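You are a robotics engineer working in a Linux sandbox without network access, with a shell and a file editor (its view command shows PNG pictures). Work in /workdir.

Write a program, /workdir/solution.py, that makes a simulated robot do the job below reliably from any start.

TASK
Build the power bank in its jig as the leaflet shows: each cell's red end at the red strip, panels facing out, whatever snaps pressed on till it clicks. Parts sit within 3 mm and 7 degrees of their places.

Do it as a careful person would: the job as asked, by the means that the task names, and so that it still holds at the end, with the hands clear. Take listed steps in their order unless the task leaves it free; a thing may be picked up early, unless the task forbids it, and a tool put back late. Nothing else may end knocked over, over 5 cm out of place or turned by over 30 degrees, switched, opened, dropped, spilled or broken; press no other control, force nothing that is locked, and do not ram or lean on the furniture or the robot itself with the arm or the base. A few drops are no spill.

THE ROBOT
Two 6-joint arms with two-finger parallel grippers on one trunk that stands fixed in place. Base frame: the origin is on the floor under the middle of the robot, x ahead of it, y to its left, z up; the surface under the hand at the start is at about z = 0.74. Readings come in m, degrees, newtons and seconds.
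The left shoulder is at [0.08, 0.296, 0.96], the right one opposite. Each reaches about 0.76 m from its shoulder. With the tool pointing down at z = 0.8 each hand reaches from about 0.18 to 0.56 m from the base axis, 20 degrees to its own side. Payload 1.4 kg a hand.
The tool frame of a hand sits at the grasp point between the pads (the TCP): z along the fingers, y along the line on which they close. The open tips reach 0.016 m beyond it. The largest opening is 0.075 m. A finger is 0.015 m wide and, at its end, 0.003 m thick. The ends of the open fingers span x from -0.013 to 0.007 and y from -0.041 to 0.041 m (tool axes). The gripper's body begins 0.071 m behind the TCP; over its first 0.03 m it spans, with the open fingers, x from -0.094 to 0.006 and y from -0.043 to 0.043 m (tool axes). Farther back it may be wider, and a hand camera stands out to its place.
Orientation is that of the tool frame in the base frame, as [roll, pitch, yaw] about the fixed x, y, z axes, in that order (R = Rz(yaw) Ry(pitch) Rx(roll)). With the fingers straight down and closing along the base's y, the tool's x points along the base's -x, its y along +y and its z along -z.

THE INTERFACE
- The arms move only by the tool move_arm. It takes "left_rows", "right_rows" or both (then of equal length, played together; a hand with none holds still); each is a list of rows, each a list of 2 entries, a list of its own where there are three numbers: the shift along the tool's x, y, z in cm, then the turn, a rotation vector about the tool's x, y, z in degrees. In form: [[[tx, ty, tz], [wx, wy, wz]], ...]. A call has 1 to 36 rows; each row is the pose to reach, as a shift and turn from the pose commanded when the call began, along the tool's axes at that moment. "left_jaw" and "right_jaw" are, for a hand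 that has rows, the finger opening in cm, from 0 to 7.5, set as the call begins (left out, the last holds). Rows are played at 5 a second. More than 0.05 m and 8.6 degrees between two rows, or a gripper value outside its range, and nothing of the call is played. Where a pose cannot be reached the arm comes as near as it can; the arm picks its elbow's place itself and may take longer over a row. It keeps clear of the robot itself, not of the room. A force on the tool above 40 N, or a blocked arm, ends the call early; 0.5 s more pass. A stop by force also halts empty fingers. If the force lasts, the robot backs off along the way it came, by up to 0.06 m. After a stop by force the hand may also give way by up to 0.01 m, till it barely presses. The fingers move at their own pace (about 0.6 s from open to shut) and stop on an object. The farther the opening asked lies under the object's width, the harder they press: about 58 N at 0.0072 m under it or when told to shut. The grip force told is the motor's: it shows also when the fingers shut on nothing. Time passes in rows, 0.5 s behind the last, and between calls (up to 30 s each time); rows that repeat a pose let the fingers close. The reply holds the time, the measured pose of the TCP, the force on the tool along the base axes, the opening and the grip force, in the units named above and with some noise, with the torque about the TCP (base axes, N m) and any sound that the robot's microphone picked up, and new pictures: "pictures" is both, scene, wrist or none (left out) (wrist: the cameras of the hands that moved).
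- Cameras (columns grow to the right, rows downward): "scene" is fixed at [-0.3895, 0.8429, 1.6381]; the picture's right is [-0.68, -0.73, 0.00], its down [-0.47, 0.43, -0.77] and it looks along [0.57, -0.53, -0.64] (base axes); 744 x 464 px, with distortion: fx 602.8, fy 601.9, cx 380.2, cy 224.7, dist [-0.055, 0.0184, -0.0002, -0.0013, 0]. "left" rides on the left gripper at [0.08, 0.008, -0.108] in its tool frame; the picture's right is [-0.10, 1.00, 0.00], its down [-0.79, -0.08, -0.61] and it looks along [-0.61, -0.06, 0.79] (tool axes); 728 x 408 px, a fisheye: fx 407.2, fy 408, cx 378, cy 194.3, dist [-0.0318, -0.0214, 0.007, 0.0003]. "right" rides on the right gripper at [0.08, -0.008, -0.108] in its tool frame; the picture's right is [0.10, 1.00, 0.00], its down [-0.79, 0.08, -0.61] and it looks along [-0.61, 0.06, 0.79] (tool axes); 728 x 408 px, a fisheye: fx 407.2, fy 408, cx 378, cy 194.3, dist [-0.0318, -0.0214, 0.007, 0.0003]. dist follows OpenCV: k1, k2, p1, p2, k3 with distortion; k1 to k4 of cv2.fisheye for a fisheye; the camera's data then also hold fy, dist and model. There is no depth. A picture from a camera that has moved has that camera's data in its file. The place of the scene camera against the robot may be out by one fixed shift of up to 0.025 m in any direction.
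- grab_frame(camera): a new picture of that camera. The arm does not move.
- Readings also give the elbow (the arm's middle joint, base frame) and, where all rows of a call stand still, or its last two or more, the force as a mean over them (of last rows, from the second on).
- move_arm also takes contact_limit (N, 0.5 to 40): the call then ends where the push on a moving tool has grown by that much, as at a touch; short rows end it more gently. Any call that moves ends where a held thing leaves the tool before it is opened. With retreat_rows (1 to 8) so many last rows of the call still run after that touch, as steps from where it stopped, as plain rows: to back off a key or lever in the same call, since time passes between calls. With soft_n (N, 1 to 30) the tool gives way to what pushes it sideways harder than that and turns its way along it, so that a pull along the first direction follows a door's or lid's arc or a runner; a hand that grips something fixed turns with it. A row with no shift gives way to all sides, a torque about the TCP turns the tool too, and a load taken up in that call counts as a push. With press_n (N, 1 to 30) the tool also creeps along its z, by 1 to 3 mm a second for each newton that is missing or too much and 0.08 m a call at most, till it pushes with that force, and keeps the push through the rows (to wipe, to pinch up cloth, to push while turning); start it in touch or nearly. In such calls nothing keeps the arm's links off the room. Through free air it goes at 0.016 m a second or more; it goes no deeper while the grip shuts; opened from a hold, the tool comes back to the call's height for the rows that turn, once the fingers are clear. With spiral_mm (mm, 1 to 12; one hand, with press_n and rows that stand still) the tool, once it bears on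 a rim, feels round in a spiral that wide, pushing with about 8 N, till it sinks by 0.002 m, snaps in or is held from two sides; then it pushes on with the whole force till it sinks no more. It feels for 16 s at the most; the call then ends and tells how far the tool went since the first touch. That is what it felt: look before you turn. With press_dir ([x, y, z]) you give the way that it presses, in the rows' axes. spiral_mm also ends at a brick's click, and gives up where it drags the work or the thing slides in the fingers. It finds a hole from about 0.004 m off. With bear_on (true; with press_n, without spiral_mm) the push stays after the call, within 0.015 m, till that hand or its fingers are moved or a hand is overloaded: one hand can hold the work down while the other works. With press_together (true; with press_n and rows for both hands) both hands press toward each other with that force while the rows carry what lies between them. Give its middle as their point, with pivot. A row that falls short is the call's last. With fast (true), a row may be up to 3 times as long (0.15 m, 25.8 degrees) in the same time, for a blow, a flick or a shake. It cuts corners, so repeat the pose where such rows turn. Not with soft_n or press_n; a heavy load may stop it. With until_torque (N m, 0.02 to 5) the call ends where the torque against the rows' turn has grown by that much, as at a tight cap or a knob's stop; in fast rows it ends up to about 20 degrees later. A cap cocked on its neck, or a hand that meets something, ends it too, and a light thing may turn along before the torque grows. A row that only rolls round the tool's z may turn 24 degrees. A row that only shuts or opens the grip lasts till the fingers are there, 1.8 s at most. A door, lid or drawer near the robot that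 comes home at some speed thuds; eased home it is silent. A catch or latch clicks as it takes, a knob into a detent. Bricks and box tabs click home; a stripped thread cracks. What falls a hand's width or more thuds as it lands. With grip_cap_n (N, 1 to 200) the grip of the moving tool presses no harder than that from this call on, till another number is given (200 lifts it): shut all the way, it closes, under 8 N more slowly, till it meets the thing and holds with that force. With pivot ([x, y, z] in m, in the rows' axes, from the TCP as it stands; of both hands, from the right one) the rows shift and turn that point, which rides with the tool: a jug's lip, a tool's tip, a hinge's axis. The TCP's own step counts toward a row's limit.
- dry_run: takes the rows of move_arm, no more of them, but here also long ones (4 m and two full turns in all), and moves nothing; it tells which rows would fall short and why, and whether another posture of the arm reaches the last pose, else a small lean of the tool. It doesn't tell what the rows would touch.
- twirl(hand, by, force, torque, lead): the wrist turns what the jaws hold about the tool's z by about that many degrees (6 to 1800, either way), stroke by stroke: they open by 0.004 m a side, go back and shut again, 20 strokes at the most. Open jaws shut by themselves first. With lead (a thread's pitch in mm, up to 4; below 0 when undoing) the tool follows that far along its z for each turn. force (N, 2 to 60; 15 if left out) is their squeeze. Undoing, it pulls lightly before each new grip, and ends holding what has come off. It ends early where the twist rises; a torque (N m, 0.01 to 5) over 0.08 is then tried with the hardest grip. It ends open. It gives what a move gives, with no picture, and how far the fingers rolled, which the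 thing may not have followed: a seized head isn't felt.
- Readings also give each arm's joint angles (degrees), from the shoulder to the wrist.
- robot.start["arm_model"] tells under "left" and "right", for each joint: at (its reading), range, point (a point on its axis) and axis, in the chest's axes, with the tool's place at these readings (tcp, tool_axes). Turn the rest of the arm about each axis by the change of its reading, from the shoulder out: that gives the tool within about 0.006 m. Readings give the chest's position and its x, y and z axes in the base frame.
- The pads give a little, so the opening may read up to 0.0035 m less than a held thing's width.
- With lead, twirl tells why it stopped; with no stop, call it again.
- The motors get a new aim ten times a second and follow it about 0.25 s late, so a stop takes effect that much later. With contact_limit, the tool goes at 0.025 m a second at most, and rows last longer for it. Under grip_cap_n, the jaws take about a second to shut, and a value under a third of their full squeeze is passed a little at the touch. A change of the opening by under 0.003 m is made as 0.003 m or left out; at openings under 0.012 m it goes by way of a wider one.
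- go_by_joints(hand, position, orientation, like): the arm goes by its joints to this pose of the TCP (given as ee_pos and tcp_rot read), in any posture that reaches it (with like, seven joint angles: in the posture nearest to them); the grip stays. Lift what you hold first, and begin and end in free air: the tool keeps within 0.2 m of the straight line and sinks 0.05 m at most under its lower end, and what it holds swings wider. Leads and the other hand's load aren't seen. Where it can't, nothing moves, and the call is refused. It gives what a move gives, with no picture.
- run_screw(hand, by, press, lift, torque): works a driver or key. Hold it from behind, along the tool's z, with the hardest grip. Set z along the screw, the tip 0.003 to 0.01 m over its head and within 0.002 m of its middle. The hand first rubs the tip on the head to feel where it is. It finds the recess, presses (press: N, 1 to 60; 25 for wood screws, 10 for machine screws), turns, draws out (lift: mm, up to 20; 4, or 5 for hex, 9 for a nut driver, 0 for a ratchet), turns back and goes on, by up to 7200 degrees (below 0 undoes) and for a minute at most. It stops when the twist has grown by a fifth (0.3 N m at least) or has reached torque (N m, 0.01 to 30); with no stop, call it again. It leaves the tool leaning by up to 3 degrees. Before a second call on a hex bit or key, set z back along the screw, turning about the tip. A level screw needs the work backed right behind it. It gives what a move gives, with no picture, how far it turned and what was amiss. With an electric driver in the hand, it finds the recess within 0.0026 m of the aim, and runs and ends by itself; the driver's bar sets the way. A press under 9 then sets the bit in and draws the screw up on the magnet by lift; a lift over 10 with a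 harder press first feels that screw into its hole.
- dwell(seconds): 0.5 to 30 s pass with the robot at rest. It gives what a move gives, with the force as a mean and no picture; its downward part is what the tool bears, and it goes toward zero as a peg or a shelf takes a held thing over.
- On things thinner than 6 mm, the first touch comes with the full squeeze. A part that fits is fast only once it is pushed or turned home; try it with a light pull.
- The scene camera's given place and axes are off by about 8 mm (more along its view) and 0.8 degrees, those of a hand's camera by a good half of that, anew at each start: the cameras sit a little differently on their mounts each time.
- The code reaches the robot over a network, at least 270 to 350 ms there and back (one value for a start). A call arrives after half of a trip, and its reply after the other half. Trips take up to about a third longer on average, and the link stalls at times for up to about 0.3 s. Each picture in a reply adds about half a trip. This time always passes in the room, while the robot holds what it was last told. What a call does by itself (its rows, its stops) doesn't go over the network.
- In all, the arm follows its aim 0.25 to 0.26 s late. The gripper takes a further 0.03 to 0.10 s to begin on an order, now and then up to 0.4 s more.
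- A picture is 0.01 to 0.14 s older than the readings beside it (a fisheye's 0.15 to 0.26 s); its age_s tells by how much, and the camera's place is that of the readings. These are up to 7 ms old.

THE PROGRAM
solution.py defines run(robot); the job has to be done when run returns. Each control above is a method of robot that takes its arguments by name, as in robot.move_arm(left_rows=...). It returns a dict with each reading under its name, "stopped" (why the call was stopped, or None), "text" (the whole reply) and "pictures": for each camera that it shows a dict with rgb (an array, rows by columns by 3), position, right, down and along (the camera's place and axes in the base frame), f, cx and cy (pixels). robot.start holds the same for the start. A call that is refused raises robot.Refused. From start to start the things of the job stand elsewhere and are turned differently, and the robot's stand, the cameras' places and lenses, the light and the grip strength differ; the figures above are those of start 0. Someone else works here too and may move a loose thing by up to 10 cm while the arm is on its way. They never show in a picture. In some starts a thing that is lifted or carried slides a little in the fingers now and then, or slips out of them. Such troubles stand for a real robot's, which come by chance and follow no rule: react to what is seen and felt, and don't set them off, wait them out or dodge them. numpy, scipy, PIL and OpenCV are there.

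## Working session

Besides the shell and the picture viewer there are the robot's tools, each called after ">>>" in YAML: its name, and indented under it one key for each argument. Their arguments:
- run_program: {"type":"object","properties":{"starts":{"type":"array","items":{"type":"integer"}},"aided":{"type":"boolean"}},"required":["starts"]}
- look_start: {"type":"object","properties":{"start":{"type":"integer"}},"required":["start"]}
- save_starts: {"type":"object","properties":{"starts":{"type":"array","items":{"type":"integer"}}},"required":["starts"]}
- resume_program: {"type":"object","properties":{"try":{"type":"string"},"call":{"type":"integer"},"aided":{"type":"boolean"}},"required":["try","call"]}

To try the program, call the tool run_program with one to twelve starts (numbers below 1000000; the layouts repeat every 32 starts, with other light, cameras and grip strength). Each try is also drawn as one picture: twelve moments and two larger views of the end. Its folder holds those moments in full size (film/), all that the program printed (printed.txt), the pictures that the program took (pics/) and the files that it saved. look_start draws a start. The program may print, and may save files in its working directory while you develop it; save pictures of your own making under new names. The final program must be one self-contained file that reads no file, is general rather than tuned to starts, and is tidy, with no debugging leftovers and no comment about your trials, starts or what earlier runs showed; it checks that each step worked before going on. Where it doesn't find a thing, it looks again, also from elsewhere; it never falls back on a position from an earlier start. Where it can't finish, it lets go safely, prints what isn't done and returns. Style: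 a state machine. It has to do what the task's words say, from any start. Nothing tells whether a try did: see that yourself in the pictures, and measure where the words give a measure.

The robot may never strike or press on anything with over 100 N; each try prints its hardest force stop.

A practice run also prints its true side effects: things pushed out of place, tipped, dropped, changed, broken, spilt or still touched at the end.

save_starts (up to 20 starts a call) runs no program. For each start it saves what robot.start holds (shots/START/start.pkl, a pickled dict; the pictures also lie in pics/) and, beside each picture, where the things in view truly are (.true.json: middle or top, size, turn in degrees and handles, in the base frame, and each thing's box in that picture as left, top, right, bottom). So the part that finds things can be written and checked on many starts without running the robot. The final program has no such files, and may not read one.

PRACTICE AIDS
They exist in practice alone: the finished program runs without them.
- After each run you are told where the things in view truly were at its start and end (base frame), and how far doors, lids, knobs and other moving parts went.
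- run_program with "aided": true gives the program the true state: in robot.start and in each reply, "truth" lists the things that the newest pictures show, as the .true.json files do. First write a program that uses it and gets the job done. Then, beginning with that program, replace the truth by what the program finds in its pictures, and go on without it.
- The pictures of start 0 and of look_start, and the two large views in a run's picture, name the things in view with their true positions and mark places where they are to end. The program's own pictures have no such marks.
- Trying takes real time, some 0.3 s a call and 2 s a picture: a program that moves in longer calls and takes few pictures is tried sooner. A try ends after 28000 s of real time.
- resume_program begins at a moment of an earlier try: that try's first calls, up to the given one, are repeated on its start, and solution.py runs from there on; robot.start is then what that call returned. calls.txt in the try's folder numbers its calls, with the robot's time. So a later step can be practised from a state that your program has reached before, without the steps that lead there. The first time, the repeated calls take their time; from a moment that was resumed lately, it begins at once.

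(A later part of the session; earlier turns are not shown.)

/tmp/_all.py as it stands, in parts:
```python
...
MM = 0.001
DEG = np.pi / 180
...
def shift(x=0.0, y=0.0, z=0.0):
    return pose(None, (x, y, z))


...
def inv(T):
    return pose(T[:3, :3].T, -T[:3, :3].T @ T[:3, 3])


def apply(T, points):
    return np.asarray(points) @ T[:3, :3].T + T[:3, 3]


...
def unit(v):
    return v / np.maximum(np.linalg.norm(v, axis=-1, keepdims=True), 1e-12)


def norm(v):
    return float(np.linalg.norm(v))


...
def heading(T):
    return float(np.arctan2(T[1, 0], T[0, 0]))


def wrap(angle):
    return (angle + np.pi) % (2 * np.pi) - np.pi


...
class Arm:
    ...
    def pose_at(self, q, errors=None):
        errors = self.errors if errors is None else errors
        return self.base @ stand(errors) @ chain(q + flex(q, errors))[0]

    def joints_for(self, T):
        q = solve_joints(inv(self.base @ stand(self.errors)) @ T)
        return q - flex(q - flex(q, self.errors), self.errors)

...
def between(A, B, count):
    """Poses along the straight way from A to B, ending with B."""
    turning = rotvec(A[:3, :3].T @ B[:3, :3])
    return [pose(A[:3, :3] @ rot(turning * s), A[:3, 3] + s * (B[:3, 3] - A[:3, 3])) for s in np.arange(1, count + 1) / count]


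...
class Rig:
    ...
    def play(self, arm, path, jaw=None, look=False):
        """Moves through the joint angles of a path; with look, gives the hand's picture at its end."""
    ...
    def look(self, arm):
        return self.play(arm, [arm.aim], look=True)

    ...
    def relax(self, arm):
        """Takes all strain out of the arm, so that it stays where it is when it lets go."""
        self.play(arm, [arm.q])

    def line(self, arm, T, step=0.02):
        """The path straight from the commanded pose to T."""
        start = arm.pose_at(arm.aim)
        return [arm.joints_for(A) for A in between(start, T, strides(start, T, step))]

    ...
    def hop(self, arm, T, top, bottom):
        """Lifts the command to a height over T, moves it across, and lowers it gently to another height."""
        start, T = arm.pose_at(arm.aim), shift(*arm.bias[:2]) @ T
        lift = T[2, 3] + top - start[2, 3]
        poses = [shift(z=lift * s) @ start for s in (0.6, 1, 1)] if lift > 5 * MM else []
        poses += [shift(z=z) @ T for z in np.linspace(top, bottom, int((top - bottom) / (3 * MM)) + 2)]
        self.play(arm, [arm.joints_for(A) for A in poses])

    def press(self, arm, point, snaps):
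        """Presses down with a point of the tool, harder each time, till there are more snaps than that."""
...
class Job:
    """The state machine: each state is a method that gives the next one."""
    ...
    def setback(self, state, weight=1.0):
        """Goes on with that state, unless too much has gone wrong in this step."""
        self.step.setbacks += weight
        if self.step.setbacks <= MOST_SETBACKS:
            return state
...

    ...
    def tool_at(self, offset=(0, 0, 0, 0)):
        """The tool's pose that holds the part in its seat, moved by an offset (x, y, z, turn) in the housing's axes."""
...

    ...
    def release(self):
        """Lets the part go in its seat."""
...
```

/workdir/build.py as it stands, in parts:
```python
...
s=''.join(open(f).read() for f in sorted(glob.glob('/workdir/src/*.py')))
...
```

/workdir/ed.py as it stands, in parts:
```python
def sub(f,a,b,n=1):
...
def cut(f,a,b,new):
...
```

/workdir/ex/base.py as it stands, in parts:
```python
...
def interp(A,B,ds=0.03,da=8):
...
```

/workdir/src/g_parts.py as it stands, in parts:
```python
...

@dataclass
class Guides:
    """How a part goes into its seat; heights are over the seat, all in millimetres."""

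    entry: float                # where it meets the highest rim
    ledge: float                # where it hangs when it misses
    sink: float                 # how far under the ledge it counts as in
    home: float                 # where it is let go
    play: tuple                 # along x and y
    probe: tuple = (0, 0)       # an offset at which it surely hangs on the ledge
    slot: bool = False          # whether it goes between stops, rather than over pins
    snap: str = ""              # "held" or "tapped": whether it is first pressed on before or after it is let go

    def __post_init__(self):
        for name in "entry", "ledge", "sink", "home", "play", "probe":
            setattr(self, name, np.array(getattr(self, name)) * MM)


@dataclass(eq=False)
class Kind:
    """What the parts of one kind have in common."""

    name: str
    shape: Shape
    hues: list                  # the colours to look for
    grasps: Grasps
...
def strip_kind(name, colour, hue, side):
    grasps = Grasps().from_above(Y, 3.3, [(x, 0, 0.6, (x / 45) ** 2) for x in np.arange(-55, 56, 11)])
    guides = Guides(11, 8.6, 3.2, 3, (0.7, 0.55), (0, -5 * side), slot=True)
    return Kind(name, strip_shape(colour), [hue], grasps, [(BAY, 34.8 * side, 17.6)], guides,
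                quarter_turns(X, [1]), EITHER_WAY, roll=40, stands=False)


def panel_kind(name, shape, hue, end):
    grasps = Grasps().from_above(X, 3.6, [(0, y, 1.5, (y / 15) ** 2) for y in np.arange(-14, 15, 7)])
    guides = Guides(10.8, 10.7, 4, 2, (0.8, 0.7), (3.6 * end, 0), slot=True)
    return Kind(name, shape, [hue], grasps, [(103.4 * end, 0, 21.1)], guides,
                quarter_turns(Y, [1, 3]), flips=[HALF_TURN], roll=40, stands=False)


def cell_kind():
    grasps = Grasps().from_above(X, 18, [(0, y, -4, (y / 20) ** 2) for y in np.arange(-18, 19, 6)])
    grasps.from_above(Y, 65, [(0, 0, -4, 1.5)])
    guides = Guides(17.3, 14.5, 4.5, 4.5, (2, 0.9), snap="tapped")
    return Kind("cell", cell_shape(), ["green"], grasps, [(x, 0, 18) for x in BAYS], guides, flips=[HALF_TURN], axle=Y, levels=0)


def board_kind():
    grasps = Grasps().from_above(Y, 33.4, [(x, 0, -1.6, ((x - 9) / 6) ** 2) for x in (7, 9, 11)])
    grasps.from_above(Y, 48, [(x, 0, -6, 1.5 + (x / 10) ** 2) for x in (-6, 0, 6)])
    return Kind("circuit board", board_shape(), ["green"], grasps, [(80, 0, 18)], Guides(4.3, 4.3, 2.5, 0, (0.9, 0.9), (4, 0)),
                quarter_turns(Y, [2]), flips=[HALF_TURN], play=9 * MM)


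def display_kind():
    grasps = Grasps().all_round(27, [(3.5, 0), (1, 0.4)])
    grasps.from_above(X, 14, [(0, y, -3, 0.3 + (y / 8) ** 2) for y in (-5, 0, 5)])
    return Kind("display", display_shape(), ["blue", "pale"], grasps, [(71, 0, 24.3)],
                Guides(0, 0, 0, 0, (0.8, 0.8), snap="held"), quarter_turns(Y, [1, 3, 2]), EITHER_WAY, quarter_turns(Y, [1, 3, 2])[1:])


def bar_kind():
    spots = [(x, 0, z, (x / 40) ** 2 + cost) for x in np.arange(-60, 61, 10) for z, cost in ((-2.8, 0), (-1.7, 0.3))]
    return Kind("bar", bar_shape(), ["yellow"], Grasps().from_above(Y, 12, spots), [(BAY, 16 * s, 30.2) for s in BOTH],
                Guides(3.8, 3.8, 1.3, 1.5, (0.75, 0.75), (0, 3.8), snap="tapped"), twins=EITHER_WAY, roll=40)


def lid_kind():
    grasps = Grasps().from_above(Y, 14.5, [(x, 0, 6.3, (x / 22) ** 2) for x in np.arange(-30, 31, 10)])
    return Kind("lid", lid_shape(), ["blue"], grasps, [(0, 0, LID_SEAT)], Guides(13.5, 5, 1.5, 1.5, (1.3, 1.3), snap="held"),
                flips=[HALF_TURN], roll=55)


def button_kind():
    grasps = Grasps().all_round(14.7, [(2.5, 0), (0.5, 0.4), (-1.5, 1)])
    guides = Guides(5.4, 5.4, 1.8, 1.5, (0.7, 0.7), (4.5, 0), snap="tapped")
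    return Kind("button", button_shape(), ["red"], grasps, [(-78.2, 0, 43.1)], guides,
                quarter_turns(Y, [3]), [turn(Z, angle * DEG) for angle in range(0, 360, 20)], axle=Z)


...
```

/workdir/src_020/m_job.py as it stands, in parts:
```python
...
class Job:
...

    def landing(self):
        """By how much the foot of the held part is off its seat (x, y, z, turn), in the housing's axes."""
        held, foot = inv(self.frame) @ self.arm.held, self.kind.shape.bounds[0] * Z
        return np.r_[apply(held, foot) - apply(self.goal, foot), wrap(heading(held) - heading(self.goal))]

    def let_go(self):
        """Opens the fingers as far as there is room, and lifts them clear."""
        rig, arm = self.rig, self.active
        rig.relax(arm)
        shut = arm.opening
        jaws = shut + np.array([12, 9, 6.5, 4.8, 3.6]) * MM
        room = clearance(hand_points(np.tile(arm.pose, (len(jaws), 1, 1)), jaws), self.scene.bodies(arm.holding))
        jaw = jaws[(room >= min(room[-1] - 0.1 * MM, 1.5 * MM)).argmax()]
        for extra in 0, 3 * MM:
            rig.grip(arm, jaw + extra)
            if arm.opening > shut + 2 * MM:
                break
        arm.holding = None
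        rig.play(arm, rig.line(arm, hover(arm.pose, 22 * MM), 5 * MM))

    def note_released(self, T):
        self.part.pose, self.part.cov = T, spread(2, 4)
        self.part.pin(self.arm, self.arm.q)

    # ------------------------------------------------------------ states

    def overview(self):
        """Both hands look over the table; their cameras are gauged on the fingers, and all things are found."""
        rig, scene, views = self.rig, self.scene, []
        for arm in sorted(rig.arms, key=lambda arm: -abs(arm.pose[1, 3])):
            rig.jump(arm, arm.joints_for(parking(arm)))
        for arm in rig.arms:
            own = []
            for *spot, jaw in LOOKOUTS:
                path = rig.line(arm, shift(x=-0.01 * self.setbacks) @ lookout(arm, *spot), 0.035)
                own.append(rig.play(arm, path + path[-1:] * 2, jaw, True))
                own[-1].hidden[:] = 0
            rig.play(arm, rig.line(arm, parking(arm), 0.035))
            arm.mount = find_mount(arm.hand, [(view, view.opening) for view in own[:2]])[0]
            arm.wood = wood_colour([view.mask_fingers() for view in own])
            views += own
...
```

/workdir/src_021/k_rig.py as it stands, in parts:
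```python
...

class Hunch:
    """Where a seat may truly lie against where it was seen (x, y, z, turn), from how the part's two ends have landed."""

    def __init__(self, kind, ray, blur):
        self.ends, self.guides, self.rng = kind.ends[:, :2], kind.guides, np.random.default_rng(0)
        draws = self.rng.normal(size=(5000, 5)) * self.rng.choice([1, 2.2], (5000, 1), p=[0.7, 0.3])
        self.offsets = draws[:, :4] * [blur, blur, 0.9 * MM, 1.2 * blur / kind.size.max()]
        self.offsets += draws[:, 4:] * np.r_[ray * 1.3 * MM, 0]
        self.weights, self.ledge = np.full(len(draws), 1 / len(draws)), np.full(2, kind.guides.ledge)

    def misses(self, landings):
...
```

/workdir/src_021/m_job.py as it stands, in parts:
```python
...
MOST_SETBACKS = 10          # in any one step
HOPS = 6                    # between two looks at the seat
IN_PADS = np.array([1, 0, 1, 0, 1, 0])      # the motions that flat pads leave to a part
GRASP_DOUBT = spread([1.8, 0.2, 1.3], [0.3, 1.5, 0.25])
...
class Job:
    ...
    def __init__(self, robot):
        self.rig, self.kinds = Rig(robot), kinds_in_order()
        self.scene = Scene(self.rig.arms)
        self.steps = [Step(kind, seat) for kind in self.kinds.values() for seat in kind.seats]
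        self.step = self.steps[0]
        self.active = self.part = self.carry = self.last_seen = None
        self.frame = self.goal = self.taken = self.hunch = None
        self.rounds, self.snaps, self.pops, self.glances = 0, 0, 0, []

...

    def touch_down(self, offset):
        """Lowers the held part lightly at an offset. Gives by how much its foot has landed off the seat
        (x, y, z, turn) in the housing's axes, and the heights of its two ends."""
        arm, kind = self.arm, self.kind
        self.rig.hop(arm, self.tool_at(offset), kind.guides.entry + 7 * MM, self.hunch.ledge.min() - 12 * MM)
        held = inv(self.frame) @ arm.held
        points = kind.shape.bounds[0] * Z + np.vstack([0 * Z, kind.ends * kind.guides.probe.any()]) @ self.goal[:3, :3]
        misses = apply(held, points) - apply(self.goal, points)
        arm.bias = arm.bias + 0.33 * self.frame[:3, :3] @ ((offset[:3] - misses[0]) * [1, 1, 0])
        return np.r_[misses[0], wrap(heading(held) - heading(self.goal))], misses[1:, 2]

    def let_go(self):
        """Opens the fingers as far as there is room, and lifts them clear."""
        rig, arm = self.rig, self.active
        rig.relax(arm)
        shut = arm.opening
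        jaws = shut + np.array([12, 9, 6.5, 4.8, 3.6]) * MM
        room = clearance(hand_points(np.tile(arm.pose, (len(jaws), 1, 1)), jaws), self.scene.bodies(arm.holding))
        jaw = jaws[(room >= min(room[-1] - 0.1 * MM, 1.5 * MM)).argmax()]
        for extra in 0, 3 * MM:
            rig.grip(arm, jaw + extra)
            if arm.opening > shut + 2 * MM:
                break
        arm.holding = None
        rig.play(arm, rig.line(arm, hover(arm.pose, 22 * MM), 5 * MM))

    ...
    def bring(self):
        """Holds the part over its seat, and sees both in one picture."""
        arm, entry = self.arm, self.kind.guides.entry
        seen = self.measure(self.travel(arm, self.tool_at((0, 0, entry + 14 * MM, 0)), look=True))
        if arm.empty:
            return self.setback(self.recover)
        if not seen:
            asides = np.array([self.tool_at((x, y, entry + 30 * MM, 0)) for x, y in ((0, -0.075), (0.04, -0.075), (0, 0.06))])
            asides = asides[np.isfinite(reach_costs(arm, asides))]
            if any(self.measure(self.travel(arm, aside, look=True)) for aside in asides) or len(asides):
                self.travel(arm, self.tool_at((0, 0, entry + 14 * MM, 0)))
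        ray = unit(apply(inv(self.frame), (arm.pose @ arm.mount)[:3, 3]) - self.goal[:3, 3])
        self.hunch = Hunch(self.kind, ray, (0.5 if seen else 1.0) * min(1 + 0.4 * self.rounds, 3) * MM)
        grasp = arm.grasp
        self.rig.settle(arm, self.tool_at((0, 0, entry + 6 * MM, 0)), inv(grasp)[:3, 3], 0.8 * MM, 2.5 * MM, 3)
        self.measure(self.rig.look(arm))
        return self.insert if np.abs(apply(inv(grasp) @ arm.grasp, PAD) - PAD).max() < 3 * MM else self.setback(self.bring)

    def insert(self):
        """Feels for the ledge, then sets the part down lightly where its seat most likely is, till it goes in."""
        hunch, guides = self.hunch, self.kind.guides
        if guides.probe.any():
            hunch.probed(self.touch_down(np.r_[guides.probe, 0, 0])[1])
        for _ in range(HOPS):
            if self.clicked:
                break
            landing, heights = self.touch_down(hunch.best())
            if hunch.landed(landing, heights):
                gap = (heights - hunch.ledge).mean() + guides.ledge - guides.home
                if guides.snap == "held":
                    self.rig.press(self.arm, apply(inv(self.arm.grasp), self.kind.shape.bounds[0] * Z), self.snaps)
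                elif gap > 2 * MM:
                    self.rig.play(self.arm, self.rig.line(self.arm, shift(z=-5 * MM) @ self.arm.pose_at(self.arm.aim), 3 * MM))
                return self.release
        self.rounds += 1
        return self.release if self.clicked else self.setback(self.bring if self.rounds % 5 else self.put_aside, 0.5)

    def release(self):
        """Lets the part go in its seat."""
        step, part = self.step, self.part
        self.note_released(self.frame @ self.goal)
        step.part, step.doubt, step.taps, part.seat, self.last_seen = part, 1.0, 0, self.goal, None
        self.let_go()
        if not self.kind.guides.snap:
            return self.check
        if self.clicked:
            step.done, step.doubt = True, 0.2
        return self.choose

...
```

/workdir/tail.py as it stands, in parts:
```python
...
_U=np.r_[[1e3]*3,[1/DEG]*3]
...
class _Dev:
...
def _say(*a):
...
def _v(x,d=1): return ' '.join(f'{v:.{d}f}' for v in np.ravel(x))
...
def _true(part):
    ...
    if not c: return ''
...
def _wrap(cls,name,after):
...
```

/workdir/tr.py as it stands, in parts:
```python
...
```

```bash
cd /workdir && cat build.py tail.py trace.py tt.py; cat tplan.py; cat off.py
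```

```text
import sys,glob
a=dict(x.split('=') for x in sys.argv[1:])
s=''.join(open(f).read() for f in sorted(glob.glob('/workdir/src/*.py')))
if 'final' not in a:
    r=a.get('resume'); r=r and glob.glob(f'/workdir/runs/{r}*.pkl')[0]
    s+=open('/workdir/tail.py').read().replace('#TRACE',f"_RESUME={r!r}; _STOP={a.get('stop',0)}\n"+open('/workdir/trace.py').read()+(open(a['extra']).read() if 'extra' in a else ''))
    if r: print(r)
open('/workdir/solution.py','w').write(s); compile(s,'solution.py','exec')


# ================= development shim
import pickle as _pk, time as _time, os as _os, io as _io, sys as _sys
np.set_printoptions(precision=3, suppress=True, linewidth=170)
_U=np.r_[[1e3]*3,[1/DEG]*3]
_KNOWN=('ee_pos','tcp_rot','contact_force','ft_torque','width','gripper_force','joint angles','elbow','mean force','chest','joints allow','stops so far')
_TN={'lid':'power bank lid','bar':'yellow cell bar','cell':'green cell','red strip':'red contact strip','black strip':'black contact strip','port panel':'orange port panel','circuit board':'green circuit board','lamp panel':'white lamp panel','display':'charge display','button':'red lamp button'}
class _Dev:
    n=0; log=None; lines=[]; truth=[]; job=None; last=None
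def _say(*a):
    _Dev.lines.append(f'[{_Dev.n}] '+' '.join(map(str,a)))
    with open('trace.txt','a') as f: f.write(_Dev.lines[-1]+'\n')
def _v(x,d=1): return ' '.join(f'{v:.{d}f}' for v in np.ravel(x))
class _Robot:
    def __init__(s,robot): s._r=robot; s.start=robot.start; s.Refused=robot.Refused; _Dev.log=[]
    def __getattr__(s,name):
        def f(**k):
            r=getattr(s._r,name)(**k); _Dev.n+=1; _Dev.last=r; r['wall']=_time.time()
            _Dev.log.append((name,k,{**r,'pictures':{c:{a:b for a,b in p.items() if a!='rgb'} for c,p in (r.get('pictures') or {}).items()}}))
            if r.get('truth'): _Dev.truth=r['truth']
            x=[l for l in r['text'].split('\n') if not l.startswith('t:') and not any(w in l.split(':')[0] for w in _KNOWN) and 'picture' not in l and l.strip()]
            if x: _say('   !!',' / '.join(x)[:300])
            return r
        return f
class _P(_pk.Pickler):
    def persistent_id(s,o):
        if isinstance(o,_Robot): return ('robot',)
        if isinstance(o,Kind): return ('kind',o.name)
        if isinstance(o,type) and globals().get(o.__name__) is o and o.__module__==Job.__module__: return ('cls',o.__name__)
        if isinstance(o,View) and not any(o is g[0] for g in getattr(_Dev.job,'glances',[])): return ('none',)
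    def reducer_override(s,o):
        if type(o).__module__==Job.__module__ and not isinstance(o,type) and not callable(o): return (_os.path.basename.__call__ and __import__('copyreg').__newobj__ and __import__('copyreg')._reconstructor,(type(o),object,None),o.__dict__)
        return NotImplemented
class _UP(_pk.Unpickler):
    def persistent_load(s,p):
        return s.robot if p[0]=='robot' else s.kinds[p[1]] if p[0]=='kind' else globals()[p[1]] if p[0]=='cls' else None
def _dump(job,state):
    _os.makedirs('st',exist_ok=True)
    with open(f'st/{_Dev.n:04d}_{state}.pkl','wb') as f: _P(f).dump(job)
def _load(path,robot=None):
    u=_UP(open(path,'rb')); u.robot=robot; u.kinds=kinds_in_order(); return u.load()
def _true(part):
    c=[t for t in _Dev.truth if t['name']==_TN[part.kind.name]]
    if not c: return ''
    t=min(c,key=lambda t:norm(part.place-t['centre']))
    return f"true {_v(np.array(t['centre'])*1e3,0)} y{t['yaw']:.0f} t{t['tilt']} (est {_v(part.place*1e3)})"
def _wrap(cls,name,after):
    old=getattr(cls,name,None)
    if old is None: return
    def new(self,*a,**k):
        r=old(self,*a,**k); after(self,r,*a,**k); return r
    new.__name__=name; setattr(cls,name,new)
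def _state(name):
    old=getattr(Job,name)
    def new(self):
        _dump(self,name); t=_time.process_time(); r=old(self); _report(self,name,r,_time.process_time()-t); return r
    new.__name__=name; setattr(Job,name,new)
#TRACE
def run(robot):
    rb=_Robot(robot)
    try:
        if _RESUME:
            job=_load(_RESUME,rb); _Dev.n=int(_os.path.basename(_RESUME)[:4]); state=getattr(job,_os.path.basename(_RESUME)[5:-4])
        else:
            job=Job(rb); state=job.overview
        _Dev.job=job; _setup(job); job.run(state)
    finally:
        _pk.dump(_Dev.log,open('log.pkl','wb'))
def _report(job,name,nxt,dt):
    c=job.carry; nx=nxt and nxt.__name__
    if name=='overview': _say('overview',_v(job.scene.housing.place*1e3),'trays',len(job.scene.trays),'missing',[k.name for k in job.kinds.values() if job.scene.missing(k)],f'{dt:.0f}s')
    elif name in('plan','inspect') and nx in('inspect','take'):
        G=job.part.kind.grasps.poses[c.index]
        _say(name.upper() if name=='plan' else name,job.part.kind.name.replace(' ','_'),c.arm.hand,f'c{c.cost:.1f}','final' if c.final else 'DETOUR',f'r{round(np.arcsin(c.pick[2,1])/DEG)} p{round(np.arcsin(-c.pick[2,0])/DEG)}','at',_v(G[:3,3]*1e3,0),'open',_v(c.opening*1e3),_true(job.part) if name=='inspect' else f"t={_Dev.last['t']:.0f}",f'{dt:.0f}s')
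    elif (name,nx) in (('check','choose'),('release','choose'),('tap','choose')): _say('END',name,job.kind.name.replace(' ','_'),'done' if job.step.done else 'open',f"t={_Dev.last['t']:.0f}")
    elif (name,nx) not in (('take','bring'),('take','put_down'),('put_down','plan'),('bring','insert'),('insert','release'),('release','check'),('choose','plan'),('choose','tap'),('choose','finish'),('finish','report'),('report',None)):
        _say('** %s -> %s'%(name,nx),'setbacks',job.step.setbacks,_true(job.part) if job.part else '')
_wrap(Rig,'settle',lambda s,r,arm,T,*a,**k:_say('  settle',_v(r*1e3),'bias',_v(arm.bias*1e3)))
_wrap(Rig,'grip',lambda s,r,arm,jaw:_say('  grip',_v(jaw*1e3),'->',_v(arm.opening*1e3),'F',_Dev.last[arm.hand+'_gripper_force']))
_wrap(Rig,'press',lambda s,r,arm,point,n:_say('  press',s.snaps>n,arm.hand,f'p{round(np.arcsin(-arm.pose[2,0])/DEG)}'))
_wrap(Job,'touch_down',lambda j,r,o:_say('  hop',_v(o[:2]*1e3),'->',_v(r[0]*_U[:4]),'ends',_v(r[1]*1e3),'F',_Dev.last[j.arm.hand+'_contact_force']))
_wrap(Hunch,'landed',lambda s,r,l,h:_say('   landed',r,'mean',_v(s.weights@s.offsets*_U[:4])))
_ex=Scene.examine
def _examine(s,view,part,mm=1.0):
    T=part.pose; r=_ex(s,view,part,mm); j=_Dev.job; by=_sys._getframe(1).f_code.co_name
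    if by in('reexamine','in_seat'): _say('  '+by,_v(r,2),'d',_v(to_twist(inv(T)@part.pose)*_U),_true(part) if by=='in_seat' else '')
    return r
Scene.examine=_examine
_fs=fit_shape
def fit_shape(picture,shape,prior,cov,*a,**k):
    f=_fs(picture,shape,prior,cov,*a,**k); j=_Dev.job
    if j and j.carry and _sys._getframe(1).f_code.co_name in('gauge','sight'):
        _say('    fit','housing' if shape is j.scene.housing.shape else 'part' if j.part and shape is j.part.shape else 'tray',f'{f.score:.2f} n{f.count} d',_v(to_twist(inv(prior)@f.T)*_U))
    return f
_wrap(Job,'measure',lambda j,r,view:_say('  measure',r,_v(to_twist(inv(j.frame@j.goal)@j.arm.held)*_U),_true(j.part)))
_g=Job.gauge
def _gauge(j,view):
    g=view.arm.grasp; _g(j,view); _say('   gauge d',_v(to_twist(g@inv(view.arm.grasp))*_U),_true(j.part) if _sys._getframe(1).f_code.co_name=='take' else '')
Job.gauge=_gauge
_hi=Halted.__init__
def _halted(s,*a): _hi(s,*a); _say('** HALTED',str(a[0])[:150])
Halted.__init__=_halted
_ch=Job.choose
def choose(j):
    r=_ch(j)
    return j.finish if _STOP and j.steps.index(j.step)>=_STOP else r
Job.choose=choose
for _n in 'overview choose plan search inspect take put_down put_aside bring insert release tap check recover give_up finish report'.split(): _state(_n)
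def _setup(job): pass
import sys,re,glob
for pat in sys.argv[1:]:
  for d in sorted(glob.glob('/workdir/runs/'+pat+'*')):
    print('==',d.split('/')[-1]); o=''
    for l in open(d+'/trace.txt'):
        w=l.split(); n=w[0]; k=w[1]
        if k in('fit','settle','reexamine','PLAN','grip','gauge','landed'): continue
        if k=='inspect': o+=f'{n}{w[2][:7]} {w[3][0]} {w[4]} {"D " if w[5]!="final" else ""}{w[6]} {w[7]}: '
        elif k=='hop': o+=f'{w[5]},{w[6]},{w[10]}/{w[11]} ' if w[10]!=w[11] else f'{w[5]},{w[6]},{w[7]} '
        elif k=='measure': o+='' if w[2]=='True' else 'm? '
        elif k=='press': o+=('SNAP ' if w[2]=='True' else f'nosnap({w[3][0]},{w[4]}) ')
        elif k=='in_seat': o+=f'see{w[2]}[{" ".join(w[5:8])}] '
        elif k=='END':
            if w[2]=='tap': o+=f'{w[3]}{"" if w[4]=="done" else "?"} '
            else: print(o+w[4]+' '+w[5]); o=''
        elif k=='!!' and l.strip().endswith('heard: snap'): o+='s '
        elif l.split(None,1)[1].startswith('** insert -> bring'): o+='| '
        else: print(o+re.sub(r'\(est.*','',' '.join(w))[:150]); o=''
    if o: print(o)
from off import *
from off import _TN
from tr import truth
ST=pickle.load(open('shots/0/start.pkl','rb'))
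K=kinds_in_order()
KN={0:(.42,.09),1:(.47,.09),2:(.47,.04),6:(.52,.04),9:(.52,.04),13:(.47,-.01),16:(.42,-.01),17:(.47,-.01),20:(.52,.09),24:(.42,.09),25:(.42,-.01),30:(.42,.09)}
def hguess(s):
    if s in KN: return KN[s]
    T=truth(s); g=lambda n:[t['centre'] for t in T if t['name']==n][0]
    r,b,l=g('red contact strip'),g('green circuit board'),g('power bank lid')
    x=min(np.median([r[0]-.11,b[0]+.005,l[0]-.115]),l[0]-.095); y=np.median([r[1]-.31,b[1]+.31,l[1]])
    return min((.42,.47,.52),key=lambda v:abs(v-x)),min((-.01,.04,.09),key=lambda v:abs(v-y))
def tpose(t,k):
    T=pose(rot(Z*t['yaw']*DEG),t['centre'])
    if k in('display','button') and t['tilt']>60: T=T@turn(Y,np.pi/2)
    return T
def scene(s):
    arms=[Arm(h,ST) for h in SIDE]; S=Scene(arms); S.housing=Body(housing_shape(),pose(rot(-Z*np.pi/2),(*hguess(s),.74))); S.refresh()
    for t in truth(s):
        for k in K:
            if _TN[k]==t['name']: S.parts.append(Body(K[k].shape,tpose(t,k),K[k])); S.parts[-1].t=t
    for k,sh in (('red strip',cell_tray_shape()),('circuit board',part_tray_shape())):
        g=S.loose(K[k])
        if g:
            T=g[0].pose.copy(); T[2,3]=.74
            if k=='red strip':
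                b=S.loose(K['black strip'])
                if b and apply(inv(T),b[0].place)[1]>0: T=T@HALF_TURN
            S.trays.append(Body(sh,T))
    return S
if __name__=='__main__':
  for s in map(int,sys.argv[1:]):
    S=scene(s); o=[]; t0=time.time()
    for k,kind in K.items():
        l=[]
        for seat in kind.seats:
            pls=[Planner(S,p,seat) for p in S.loose(kind)]
            if not pls: l.append('?'); continue
            cs=[pl.direct(pl.part.pose,pl.arms) for pl in pls]
            if cheapest(cs).cost>DETOUR+1: cs=[pl.plan(pl.part.pose,pl.arms) for pl in pls]
            c=cheapest(cs); p=pls[cs.index(c)].part
            if np.isfinite(c.cost):
                roll=abs(np.arcsin(c.pick[2,1]))/DEG
                l.append(f'{c.arm.hand[0]}{c.cost:.0f}'+('' if c.final else 'D')+(f'r{roll:.0f}' if roll>1 else ''))
            else: l.append(f'XXX({p.place[0]:.2f},{p.place[1]:.2f})')
            p.seat=seat; S.refresh(); S.merge(p)
        o.append(k[:3]+' '+','.join(l))
    print(s,hguess(s),' '.join(o),f'{time.time()-t0:.0f}s',flush=True)
# offline access to a run's states and pictures
import sys,glob,pickle,json,os,time
from show import picfiles
_src=''.join(open(f).read() for f in sorted(glob.glob('/workdir/src/*.py')))
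open('/tmp/_all.py','w').write(_src); exec(compile(_src,'/tmp/_all.py','exec'),globals())
_t=open('/workdir/tail.py').read(); exec(_t[:_t.index('#TRACE')],globals())
from dev import overlay
from functools import lru_cache
@lru_cache(8)
def log(run): 
    L=pickle.load(open(f'/workdir/runs/{run}/log.pkl','rb'))
    try: off=int(open(f'/workdir/runs/{run}/off.txt').read())
    except Exception: off=0
    return {n+1+off:l for n,l in enumerate(L)},picfiles(run)[0]
def state(run,call,name=''):
    F=[f for f in sorted(glob.glob(f'/workdir/runs/{run}/st/*{name}.pkl'),key=lambda f:(os.path.basename(f)[:4],os.path.getmtime(f))) if int(os.path.basename(f)[:4])<=call]
    return _load(F[-1])
def view_of(job,run,call):
    L,P=log(run); r=L[call][2]; (h,p),=r['pictures'].items()
    for a in job.rig.arms: a.read(r)
    arm=[a for a in job.rig.arms if a.hand==h][0]
    _Dev.truth=r.get('truth') or []
    return View(arm,{**p,'rgb':cv2.imread(P[call])[...,::-1]}).mask_fingers()
def draw(view,items,s=3,crop=True,gain=1.3,pad=25):
    return overlay(view,[visible_edges(view,sh,T,view.up,ot).pixels for sh,T,ot in items],s,crop,gain,pad=pad)
def save(ims,path='/workdir/v/a.png',cols=3):
    H=max(i.shape[0] for i in ims); rows=[np.hstack([np.pad(i,((0,H-i.shape[0]),(0,4),(0,0))) for i in ims[k:k+cols]]) for k in range(0,len(ims),cols)]
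    W=max(r.shape[1] for r in rows); cv2.imwrite(path,np.vstack([np.pad(r,((0,4),(0,W-r.shape[1]),(0,0))) for r in rows]))
_load=_load; V=_v; U=_U; true=_true; Dev=_Dev
```

```bash
cd /workdir && (nohup python3 tplan.py $(seq 0 31) > tplan.out 2>&1 &) ; sleep 5; cat ed.py; python3 tt.py 021_start14 | cut -c1-330; grep -n "F \[" runs/024*/trace.txt | head -0; cat runs/024*/trace.txt | cut -c1-200 | head -20
```

```text
def sub(f,a,b,n=1):
    f='/workdir/src/'+f.replace('.py','')+'.py' if '/' not in f else f
    s=open(f).read(); assert s.count(a)>=1,(f,a); open(f,'w').write(s.replace(a,b) if n==0 else s.replace(a,b,n))
def cut(f,a,b,new):
    f='/workdir/src/'+f.replace('.py','')+'.py' if '/' not in f else f
    s=open(f).read(); i=s.index(a); j=s.index(b,i) if b else len(s); open(f,'w').write(s[:i]+new+s[j:])
== 021_start14
[14] overview 417.6 39.8 740.0 trays 2 missing ['display'] 42s
[15]red_str l c0.6 r5 p0: -0.7,-5.9,9.0 2.2,-0.4,8.1/8.7 1.1,-0.8,8.3/8.5 1.4,0.8,8.0/8.8 0.8,-0.1,8.0/8.6 0.4,0.5,7.8/8.3 -0.5,1.0,6.6/7.1 | 1.0,-4.2,8.6/9.5 2.1,-0.1,7.6/8.5 0.4,-1.2,8.2/8.5 1.6,0.7,7.5/8.4 0.7,-0.0,8.4/9.0 0.4,1.4,7.4/8.3 -0.1,1.1,7.6/8.2 | -0.8,-4.9,8.5/8.6 1.0,0.1,8.1/8.4 0.6,0.4,8.2/8.3 -1.0,0.5,7.5/7.4 0.
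[59]black_s l c0.5 r0 p0: 2.7,6.2,8.0/9.0 1.6,1.0,7.8/8.6 0.4,0.1,7.5/8.0 0.7,0.6,8.2/9.0 0.3,1.3,8.2/9.0 -0.1,-0.8,7.2/7.5 0.3,-0.7,7.3/7.9 | 0.9,3.8,8.7/8.8 -0.3,0.3,7.1/7.2 0.1,-0.3,2.6/2.7 see0.50[0.4 -0.5 -0.9] done t=278
[93]cell l c0.8 r1 p-1: 0.0,0.4,5.5 open t=314
[108]cell l c0.7 r-1 p-2: 0.7,-0.2,5.1 open t=345
[123]cell l c0.7 r1 p-1: 0.7,0.6,5.2 open t=388
[143]cell l c0.8 r1 p-9: -0.4,0.1,6.5 open t=426
[163]cell l c3.8 D r0 p7: [169] !! stopped in row 10 (left hand): the held thing left the tool; the commanded pose is now the measured one
[169] ** HALTED stopped in row 10 (left hand): the held thing left the tool; the commanded pose is now the measured one
[170] ** recover -> search setbacks 2.0
[173] ** search -> plan setbacks 2.0
[174]cell l c3.7 D r0 p0: [187]cell l c0.7 r-1 p-1: 0.3,0.5,5.7 open t=521
[202]cell l c5.4 D r-5 p-28: [214]cell l c1.2 r0 p-2: 0.5,0.4,5.9 open t=583
s SNAP cell s SNAP cell s SNAP cell s SNAP cell s SNAP cell s SNAP cell [266]circuit r c0.6 r0 p0: 3.3,1.3,3.5/3.6 1.0,2.2,5.0/5.1 1.1,1.2,3.6/3.7 0.2,0.3,3.7 -0.4,-0.2,3.5/3.7 -0.7,-0.1,3.6 0.1,-0.7,3.5/3.7 | 2.2,-0.7,3.9/4.1 -0.1,-0.5,3.5/3.6 -0.7,0.6,-1.4/-1.2 see0.43[-0.0 0.5 -0.2] done t=737
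[295] ** plan -> search setbacks 1.0 true 422 -40 758 y-90 t0 
[305] ** search -> plan setbacks 1.0 true 422 -40 758 y-90 t0 
[307]display l c3.2 r0 p45: 2.7,1.5,-0.1 2.1,1.0,0.0 1.8,0.5,0.2 2.3,-1.3,-0.3 1.3,-0.1,-0.2 1.4,-0.2,0.1 | 3.1,3.6,-0.7 3.2,3.1,-0.5 3.0,1.4,0.0 2.5,1.3,0.3 2.2,-0.7,0.4 1.8,-0.4,0.9 | 2.7,1.1,0.1 2.1,0.7,0.1 1.9,0.4,0.2 1.2,-0.3,0.4 0.7,0.2,0.4 nosnap(l,p46) open t=930
[357] !! stopped in row 9 (left hand): the arm was blocked (hand on something outside); the commanded pose is now the measured one
[357] ** HALTED stopped in row 9 (left hand): the arm was blocked (hand on something outside); the commanded pose is now the measured one
nosnap(l,p4) [358] ** tap -> check setbacks 3.0 true 421 -35 764 y-90 t0 
see0.64[3.4 -0.9 2.1] see0.41[4.6 -1.9 0.8] [363] ** check -> plan setbacks 4.0 true 421 -35 764 y-90 t0 
[365]display l c0.1 r1 p9: 0.8,0.8,1.3 -0.6,-0.4,1.1 s SNAP done t=1018
[383]lamp_pa l c1.1 r-15 p14: -3.0,2.2,10.5/10.7 -1.0,2.5,10.7/11.0 -0.0,1.4,10.3/10.5 -0.3,1.8,9.8/10.1 1.0,0.3,1.6/1.8 see0.75[-1.0 -2.0 2.5] done t=1071
[408]port_pa r c0.3 r0 p0: 4.2,0.6,10.6/11.0 1.7,1.2,10.8/11.4 1.7,0.7,11.0/11.4 1.3,0.4,10.8/11.3 0.7,0.5,10.4/10.9 0.4,-0.0,10.5/10.9 -0.0,-0.2,10.6/11.0 | 1.4,1.4,9.7/10.3 0.3,0.1,0.3/0.7 see0.51[-0.2 -2.0 3.3] done t=1144
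[437]bar r c0.1 r0 p7: -0.5,3.3,2.1/3.4 -0.6,-0.3,0.1/1.6 open t=1187
[455]bar r c0.3 r0 p14: m? m? -0.1,3.6,-1.1/-0.1 -2.0,1.5,-1.7/-0.8 -2.9,1.3,-1.8/-1.0 -2.4,0.1,-1.2/-1.4 -0.7,1.3,-1.5/-1.4 -3.1,0.4,-1.4/-1.0 -1.4,1.8,-1.2/-1.0 | m? m? -0.5,3.7,-0.6/-0.3 -1.4,1.7,-1.5 -1.8,1.0,-1.1 -4.9,0.2,1.1/1.4 -2.7,-1.4,1.1/1.4 -4.1,2.0,0.5/1.1 -0.6,-2.0,1.0/1.6 | m? m? -0.4,3.9,-2.0/-0.7 -4.4,3.9,1.2/1.
s SNAP bar s SNAP bar [529]lid l c0.7 r15 p0: m? m? 0.1,0.8,0.1 s SNAP done t=1430
[549]button l c0.3 r0 p0: 3.7,1.9,3.2/3.3 1.0,0.4,-0.4 open t=1487
s SNAP button 
[325] c 0.0 0.0 u (1, 0) 9 0 land 1.1 -2.8 1.5 -0.1 1.2 1.8 -> -1.2 0.2 -0.8 -0.0 -0.6 -0.9 F 4 -4 2 ['white lam 423 94 761 y-90 t0', ' yellow ce 407 9 772 y90 t1']
[328] c 0.0 0.0 u (0, 1) 9 0 land 3.1 -2.0 1.2 -0.0 0.9 1.5 -> -3.6 7.9 -0.2 0.1 -0.1 -0.3 F -2 3 4 ['white lam 421 94 761 y-89 t0', ' yellow ce 416 10 773 y90 t2']
[331] c 0.0 0.0 u (1, 0) 9 1.0 land 1.0 1.4 1.5 0.0 1.1 1.9 -> -0.8 -0.3 -0.6 0.0 -0.7 -0.6 F -0 1 3 ['white lam 423 94 761 y-90 t0', ' yellow ce 407 8 772 y90 t0']
[334] c 1.5 -1.5 u (1, 0) 9 0 land 1.1 -2.8 0.8 0.0 1.2 0.4 -> -0.2 -0.5 -0.7 0.1 -0.1 -1.2 F 2 -2 4 ['white lam 422 94 761 y-90 t0', ' yellow ce 406 8 772 y90 t1']
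[337] c 1.5 -1.5 u (0, 1) 9 0 land 3.9 -3.8 1.2 -0.0 1.1 1.4 -> -1.7 7.5 -0.2 0.2 -0.0 -0.5 F -3 3 4 ['white lam 421 93 761 y-90 t0', ' yellow ce 416 8 773 y90 t1']
[340] c 1.5 -1.5 u (1, 0) 9 1.0 land 5.5 -1.6 -0.3 -0.1 -1.5 1.0 -> 4.8 -2.2 -0.1 0.2 -1.9 1.8 F 1 -0 4 ['white lam 421 95 761 y-90 t0', ' yellow ce 406 1 773 y90 t1']
[343] c -1.5 -1.5 u (1, 0) 9 0 land -0.0 -0.7 1.1 0.0 0.8 1.4 -> -1.7 -1.1 -0.4 0.0 -0.7 -0.1 F 0 1 3 ['white lam 422 94 761 y-90 t0', ' yellow ce 406 8 773 y90 t1']
[346] c -1.5 -1.5 u (0, 1) 9 0 land 2.5 -0.4 1.0 -0.1 0.8 1.1 -> -3.8 5.3 -0.3 -0.0 -0.6 0.0 F -2 2 4 ['white lam 422 94 761 y-90 t0', ' yellow ce 414 9 773 y90 t2']
[349] c -1.5 -1.5 u (1, 0) 9 1.0 land 0.0 0.0 0.6 0.0 0.2 1.0 -> -1.4 -1.4 -0.7 0.1 -0.8 -0.5 F -2 2 3 ['white lam 422 94 761 y-90 t0', ' yellow ce 406 8 773 y90 t1']
[352] c 1.5 1.5 u (1, 0) 9 0 land -0.2 -0.8 0.2 0.1 0.3 0.1 -> 0.2 0.6 -0.7 0.1 -0.1 -1.4 F -1 -1 2 ['white lam 423 94 761 y-90 t0', ' yellow ce 407 8 773 y90 t1']
[355] c 1.5 1.5 u (0, 1) 9 0 land 0.4 0.6 -1.0 0.1 0.2 -2.2 -> 0.4 0.5 -0.6 -0.0 -0.3 -0.8 F -2 1 3 ['white lam 423 93 761 y-90 t0', ' yellow ce 407 7 773 y90 t1']
[358] c 1.5 1.5 u (1, 0) 9 1.0 land 0.0 0.2 -0.2 0.1 0.7 -1.2 -> 1.1 0.6 -0.7 0.1 -0.2 -1.2 F 0 -1 3 ['white lam 423 93 761 y-90 t0', ' yellow ce 407 7 773 y90 t1']
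```

```bash
cd /workdir && cat > /tmp/e.py <<'EOF'
from ed import *
cut('k_rig','\n\nclass Hunch:',None,'')
cut('g_parts','@dataclass\nclass Guides:','@dataclass(eq=False)\nclass Kind','''@dataclass
class Guides:
    """How a part goes into its seat; heights are over the seat, all in millimetres."""

    entry: float                # where it meets the highest rim
    ledge: float                # where it hangs when it misses
    sink: float                 # how far under the ledge it counts as in
    home: float                 # where it is let go
    stroke: tuple = (0, 0)      # how far it is rubbed to and fro
    sweep: tuple = (0, 0)       # how far it is edged to either side meanwhile
    probe: bool = True          # whether it starts at the sweep's end, where it surely hangs on the ledge
    snap: str = ""              # "held" or "tapped": whether it is first pressed on before or after it is let go

    def __post_init__(self):
        for name in "entry", "ledge", "sink", "home", "stroke", "sweep":
            setattr(self, name, np.array(getattr(self, name)) * MM)

    def zigzag(self, way):
        """The offsets at which the part is set down and at which its strokes end."""
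        shares = np.interp(np.arange(30), [0, 6, 18, 30], [0, 1, -1, 1])[6 * self.probe:]
        sides = np.r_[0, (-1) ** np.arange(len(shares) - 1)]
        return way * np.outer(shares, self.sweep) + np.outer(sides, self.stroke)


''')
sub('g_parts','Guides(11, 8.6, 3.2, 3, (0.7, 0.55), (0, -5 * side), slot=True)','Guides(11, 8.6, 3.5, 3, (4, 0), (0, -3.2 * side))')
sub('g_parts','Guides(10.8, 10.7, 4, 2, (0.8, 0.7), (3.6 * end, 0), slot=True)','Guides(10.8, 10.7, 4.5, 2, (0, 3.5), (2.8 * end, 0))')
sub('g_parts','Guides(17.3, 14.5, 4.5, 4.5, (2, 0.9), snap="tapped")','Guides(17.3, 14.5, 4.5, 4.5, (0, 2.5), (1, 0), False, "tapped")')
sub('g_parts','''[(80, 0, 18)], Guides(4.3, 4.3, 2.5, 0, (0.9, 0.9), (4, 0)),
                quarter_turns''','''[(80, 0, 18)], Guides(4.3, 4.3, 3, 0, (0, 3.5), (3.2, 0)),
                quarter_turns''')
sub('g_parts','Guides(0, 0, 0, 0, (0.8, 0.8), snap="held")','Guides(0, 0, 0, 0, probe=False, snap="held")')
sub('g_parts','((-2.8, 0), (-1.7, 0.3))','((-1.9, 0), (-1.2, 0.3))')
sub('g_parts','Guides(3.8, 3.8, 1.3, 1.5, (0.75, 0.75), (0, 3.8), snap="tapped")','Guides(3.8, 3.8, 1.2, 1.5, (4, 0), (0, 3), snap="tapped")')
sub('g_parts','Guides(13.5, 5, 1.5, 1.5, (1.3, 1.3), snap="held")','Guides(13.5, 5, 1.5, 1.5, (3, 0), (0, 2.5), False, "held")')
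sub('g_parts','Guides(5.4, 5.4, 1.8, 1.5, (0.7, 0.7), (4.5, 0), snap="tapped")','Guides(5.4, 5.4, 1.8, 1.5, (0, 3.5), (3.2, 0), snap="tapped")')
sub('m_job','HOPS = 6                    # between two looks at the seat\n','LEAN = 12 * MM              # how far under a ledge the hand is told to go, to bear on it lightly\n')
sub('m_job','self.frame = self.goal = self.taken = self.hunch = None','self.frame = self.goal = self.taken = None')
cut('m_job','    def touch_down(self','    def let_go','''    def landing(self):
        """By how much the held part's foot is off its seat (x, y, z, turn) in the housing's axes,
        and the heights of its two ends."""
        held, kind = inv(self.frame) @ self.arm.held, self.kind
        points = kind.shape.bounds[0] * Z + np.vstack([0 * Z, kind.ends * kind.guides.probe]) @ self.goal[:3, :3]
        misses = apply(held, points) - apply(self.goal, points)
        return np.r_[misses[0], wrap(heading(held) - heading(self.goal))], misses[1:, 2]

    def touch_down(self, offset):
        """Lowers the held part lightly at an offset (x, y) from its seat, and gives its landing."""
        arm, guides = self.arm, self.kind.guides
        self.rig.hop(arm, self.tool_at(np.r_[offset, 0, 0]), guides.entry + 7 * MM, guides.ledge - LEAN)
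        miss, heights = self.landing()
        arm.bias = arm.bias + 0.4 * self.frame[:3, :2] @ (offset - miss[:2])
        return miss, heights

    def slide(self, offset):
        """Pushes the held part along what it bears on, with the command at an offset, and gives its landing."""
        arm = self.arm
        self.rig.play(arm, [arm.joints_for(T) for T in between(arm.pose_at(arm.aim), self.tool_at(offset), 4)])
        return self.landing()

    def rub_in(self):
        """Sets the part down and rubs it to and fro, edging sideways, till it drops in; gives whether it did.
        Friction keeps the hand behind its command, so the lead that it needs each way is learnt from stroke to stroke."""
        guides = self.kind.guides
        start, *targets = guides.zigzag(-1 if self.rounds % 2 and guides.entry < guides.ledge + MM else 1)
        miss, heights = self.touch_down(start)
        error = heights.mean() - guides.ledge
        ledge = heights - error + guides.probe * np.clip(error, -3.5 * MM, 2 * MM)
        along = unit(guides.stroke)
        lead, bias = 3 * MM, np.r_[self.arm.bias @ self.frame[:3, :2], 0, 0]
        for target in targets:
            if self.clicked or (ledge - heights > guides.sink).all():
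                return np.abs(miss[:2]).max() < 5.5 * MM
            way = np.sign(target @ along) * along
            miss, heights = self.slide(np.r_[target + lead * way, heights.mean() - LEAN, 0] + bias)
            short = np.r_[target, miss[2], 0] - miss
            lead = np.clip(lead + 0.5 * short[:2] @ way, 0, 8 * MM)
            bias = (bias + 0.4 * short).clip(-BIAS_LIMIT, BIAS_LIMIT)
        return False

    def set_on(self):
        """Sets the part down till it lands on its seat; gives whether it did."""
        return any(norm(self.touch_down(np.zeros(2))[0][:2]) < 0.9 * MM or self.clicked for _ in range(8))

''')
sub('m_job','IN_PADS =','BIAS_LIMIT = np.array([5 * MM, 5 * MM, 0, 1.5 * DEG])\nIN_PADS =')
cut('m_job','        ray = unit(apply(inv(self.frame), (arm.pose','        grasp = arm.grasp','')
cut('m_job','    def insert(self):','    def release(self)','''    def insert(self):
        """Brings the part into its guides and works it down in them."""
        guides = self.kind.guides
        if not (self.rub_in() if guides.sink else self.set_on()):
            self.rounds += 1
            return self.release if self.clicked else self.setback(self.bring if self.rounds % 3 else self.put_aside)
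        miss = self.landing()[0]
        if guides.snap == "held":
            self.rig.press(self.arm, apply(inv(self.arm.grasp), self.kind.shape.bounds[0] * Z), self.snaps)
        elif miss[2] > guides.home + 1.5 * MM:
            for share in 1, -1, 0:
                self.slide(miss + np.r_[share * guides.stroke, -LEAN, 0])
        return self.release

''')
sub('/workdir/trace.py',"_wrap(Hunch,'landed',lambda s,r,l,h:_say('   landed',r,'mean',_v(s.weights@s.offsets*_U[:4])))\n","""_wrap(Job,'slide',lambda j,r,o:_say('  rub',_v(o*_U[:4]),'->',_v(r[0]*_U[:4]),'ends',_v(r[1]*1e3),'F',_Dev.last[j.arm.hand+'_contact_force']))
_wrap(Job,'rub_in',lambda j,r:_say('  rubbed',r))
""")
sub('/workdir/tt.py',"        elif k=='measure'","        elif k=='rub': o+=f'~{w[7]},{w[8]},{w[9]} ' if V else '~'\n        elif k=='rubbed': o+=f'{last[7]},{last[8]},{last[12]}/{last[13]} ' if last and not V else ''; o+='IN ' if w[2]=='True' else 'OUT '; last=None\n        elif k=='TRUE': o+='<'+' '.join(w[2:])+'>\\n   '\n        elif k=='measure'")
sub('/workdir/tt.py',"        if k in('fit'","        if k=='rub': last=w\n        if k=='hop': last=None\n        if k in('fit'")
sub('/workdir/tt.py',"for pat in sys.argv[1:]:","V='-v' in sys.argv; last=None\nfor pat in sys.argv[1:]:")
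EOF
python3 /tmp/e.py 2>&1 || PYTHONPATH=/workdir python3 /tmp/e.py
cat > ex/rep.py <<'EOF'
# repeat insertion with artificial errors; only some steps
_ONLY=[0,1,8,10,11]
def _setup(job):
    job.steps=[s for i,s in enumerate(job.steps) if i in _ONLY]; job.step=job.steps[0]
Job.pressable=property(lambda j:[s for s in j.steps if s.part and s.kind.guides.snap])
_ins=Job.insert; _rng=np.random.default_rng(1)
def insert(j):
    if not getattr(j.step,'tested',0):
        j.step.tested=1; F=j.frame
        for k in range(2):
            e=_rng.normal(size=2)*1.3; j.frame=F@shift(*e*MM)
            j.rub_in(); j.rig.look(j.arm); _say('TRUE e',_v(e),_true(j.part).split('(')[0])
            j.frame=F
            m=j.landing()[0]; j.rig.relax(j.arm)
            j.rig.play(j.arm,j.rig.line(j.arm,j.tool_at((*m[:2],j.kind.guides.entry+12*MM,0)),4*MM))
        return j.bring
    return _ins(j)
Job.insert=insert
MOST_SETBACKS=2
EOF
python3 build.py extra=ex/rep.py; cat tplan.out
```

```text
0 (0.42, 0.09) red l1r5 bla l0 cel l1,l1,l1,l1,l1,l4D cir r1 dis r1 lam l0 por r0 bar r0,r1 lid l0r10 but r2r5 12s
1 (0.47, 0.09) red l1r5 bla l0 cel l1,l1,l1,l1r5,l2r5,l4D cir r1 dis r1 lam l0r5 por r0 bar r1,r2 lid l1r15 but l0 9s
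2 (0.47, 0.04) red l1r5 bla l0 cel l1,l1r5,l2,l4r10,l4D,l4D cir r1 dis r0 lam l3r20 por r0 bar r0,r1r10 lid l1r15 but r8Dr15 11s
3 (0.42, -0.01) red l1 bla l0 cel l1,l1,l1,l1,l1r5,l4D cir r1 dis r0 lam r1 por r0 bar r0,r0 lid r2r20 but r0 10s
```

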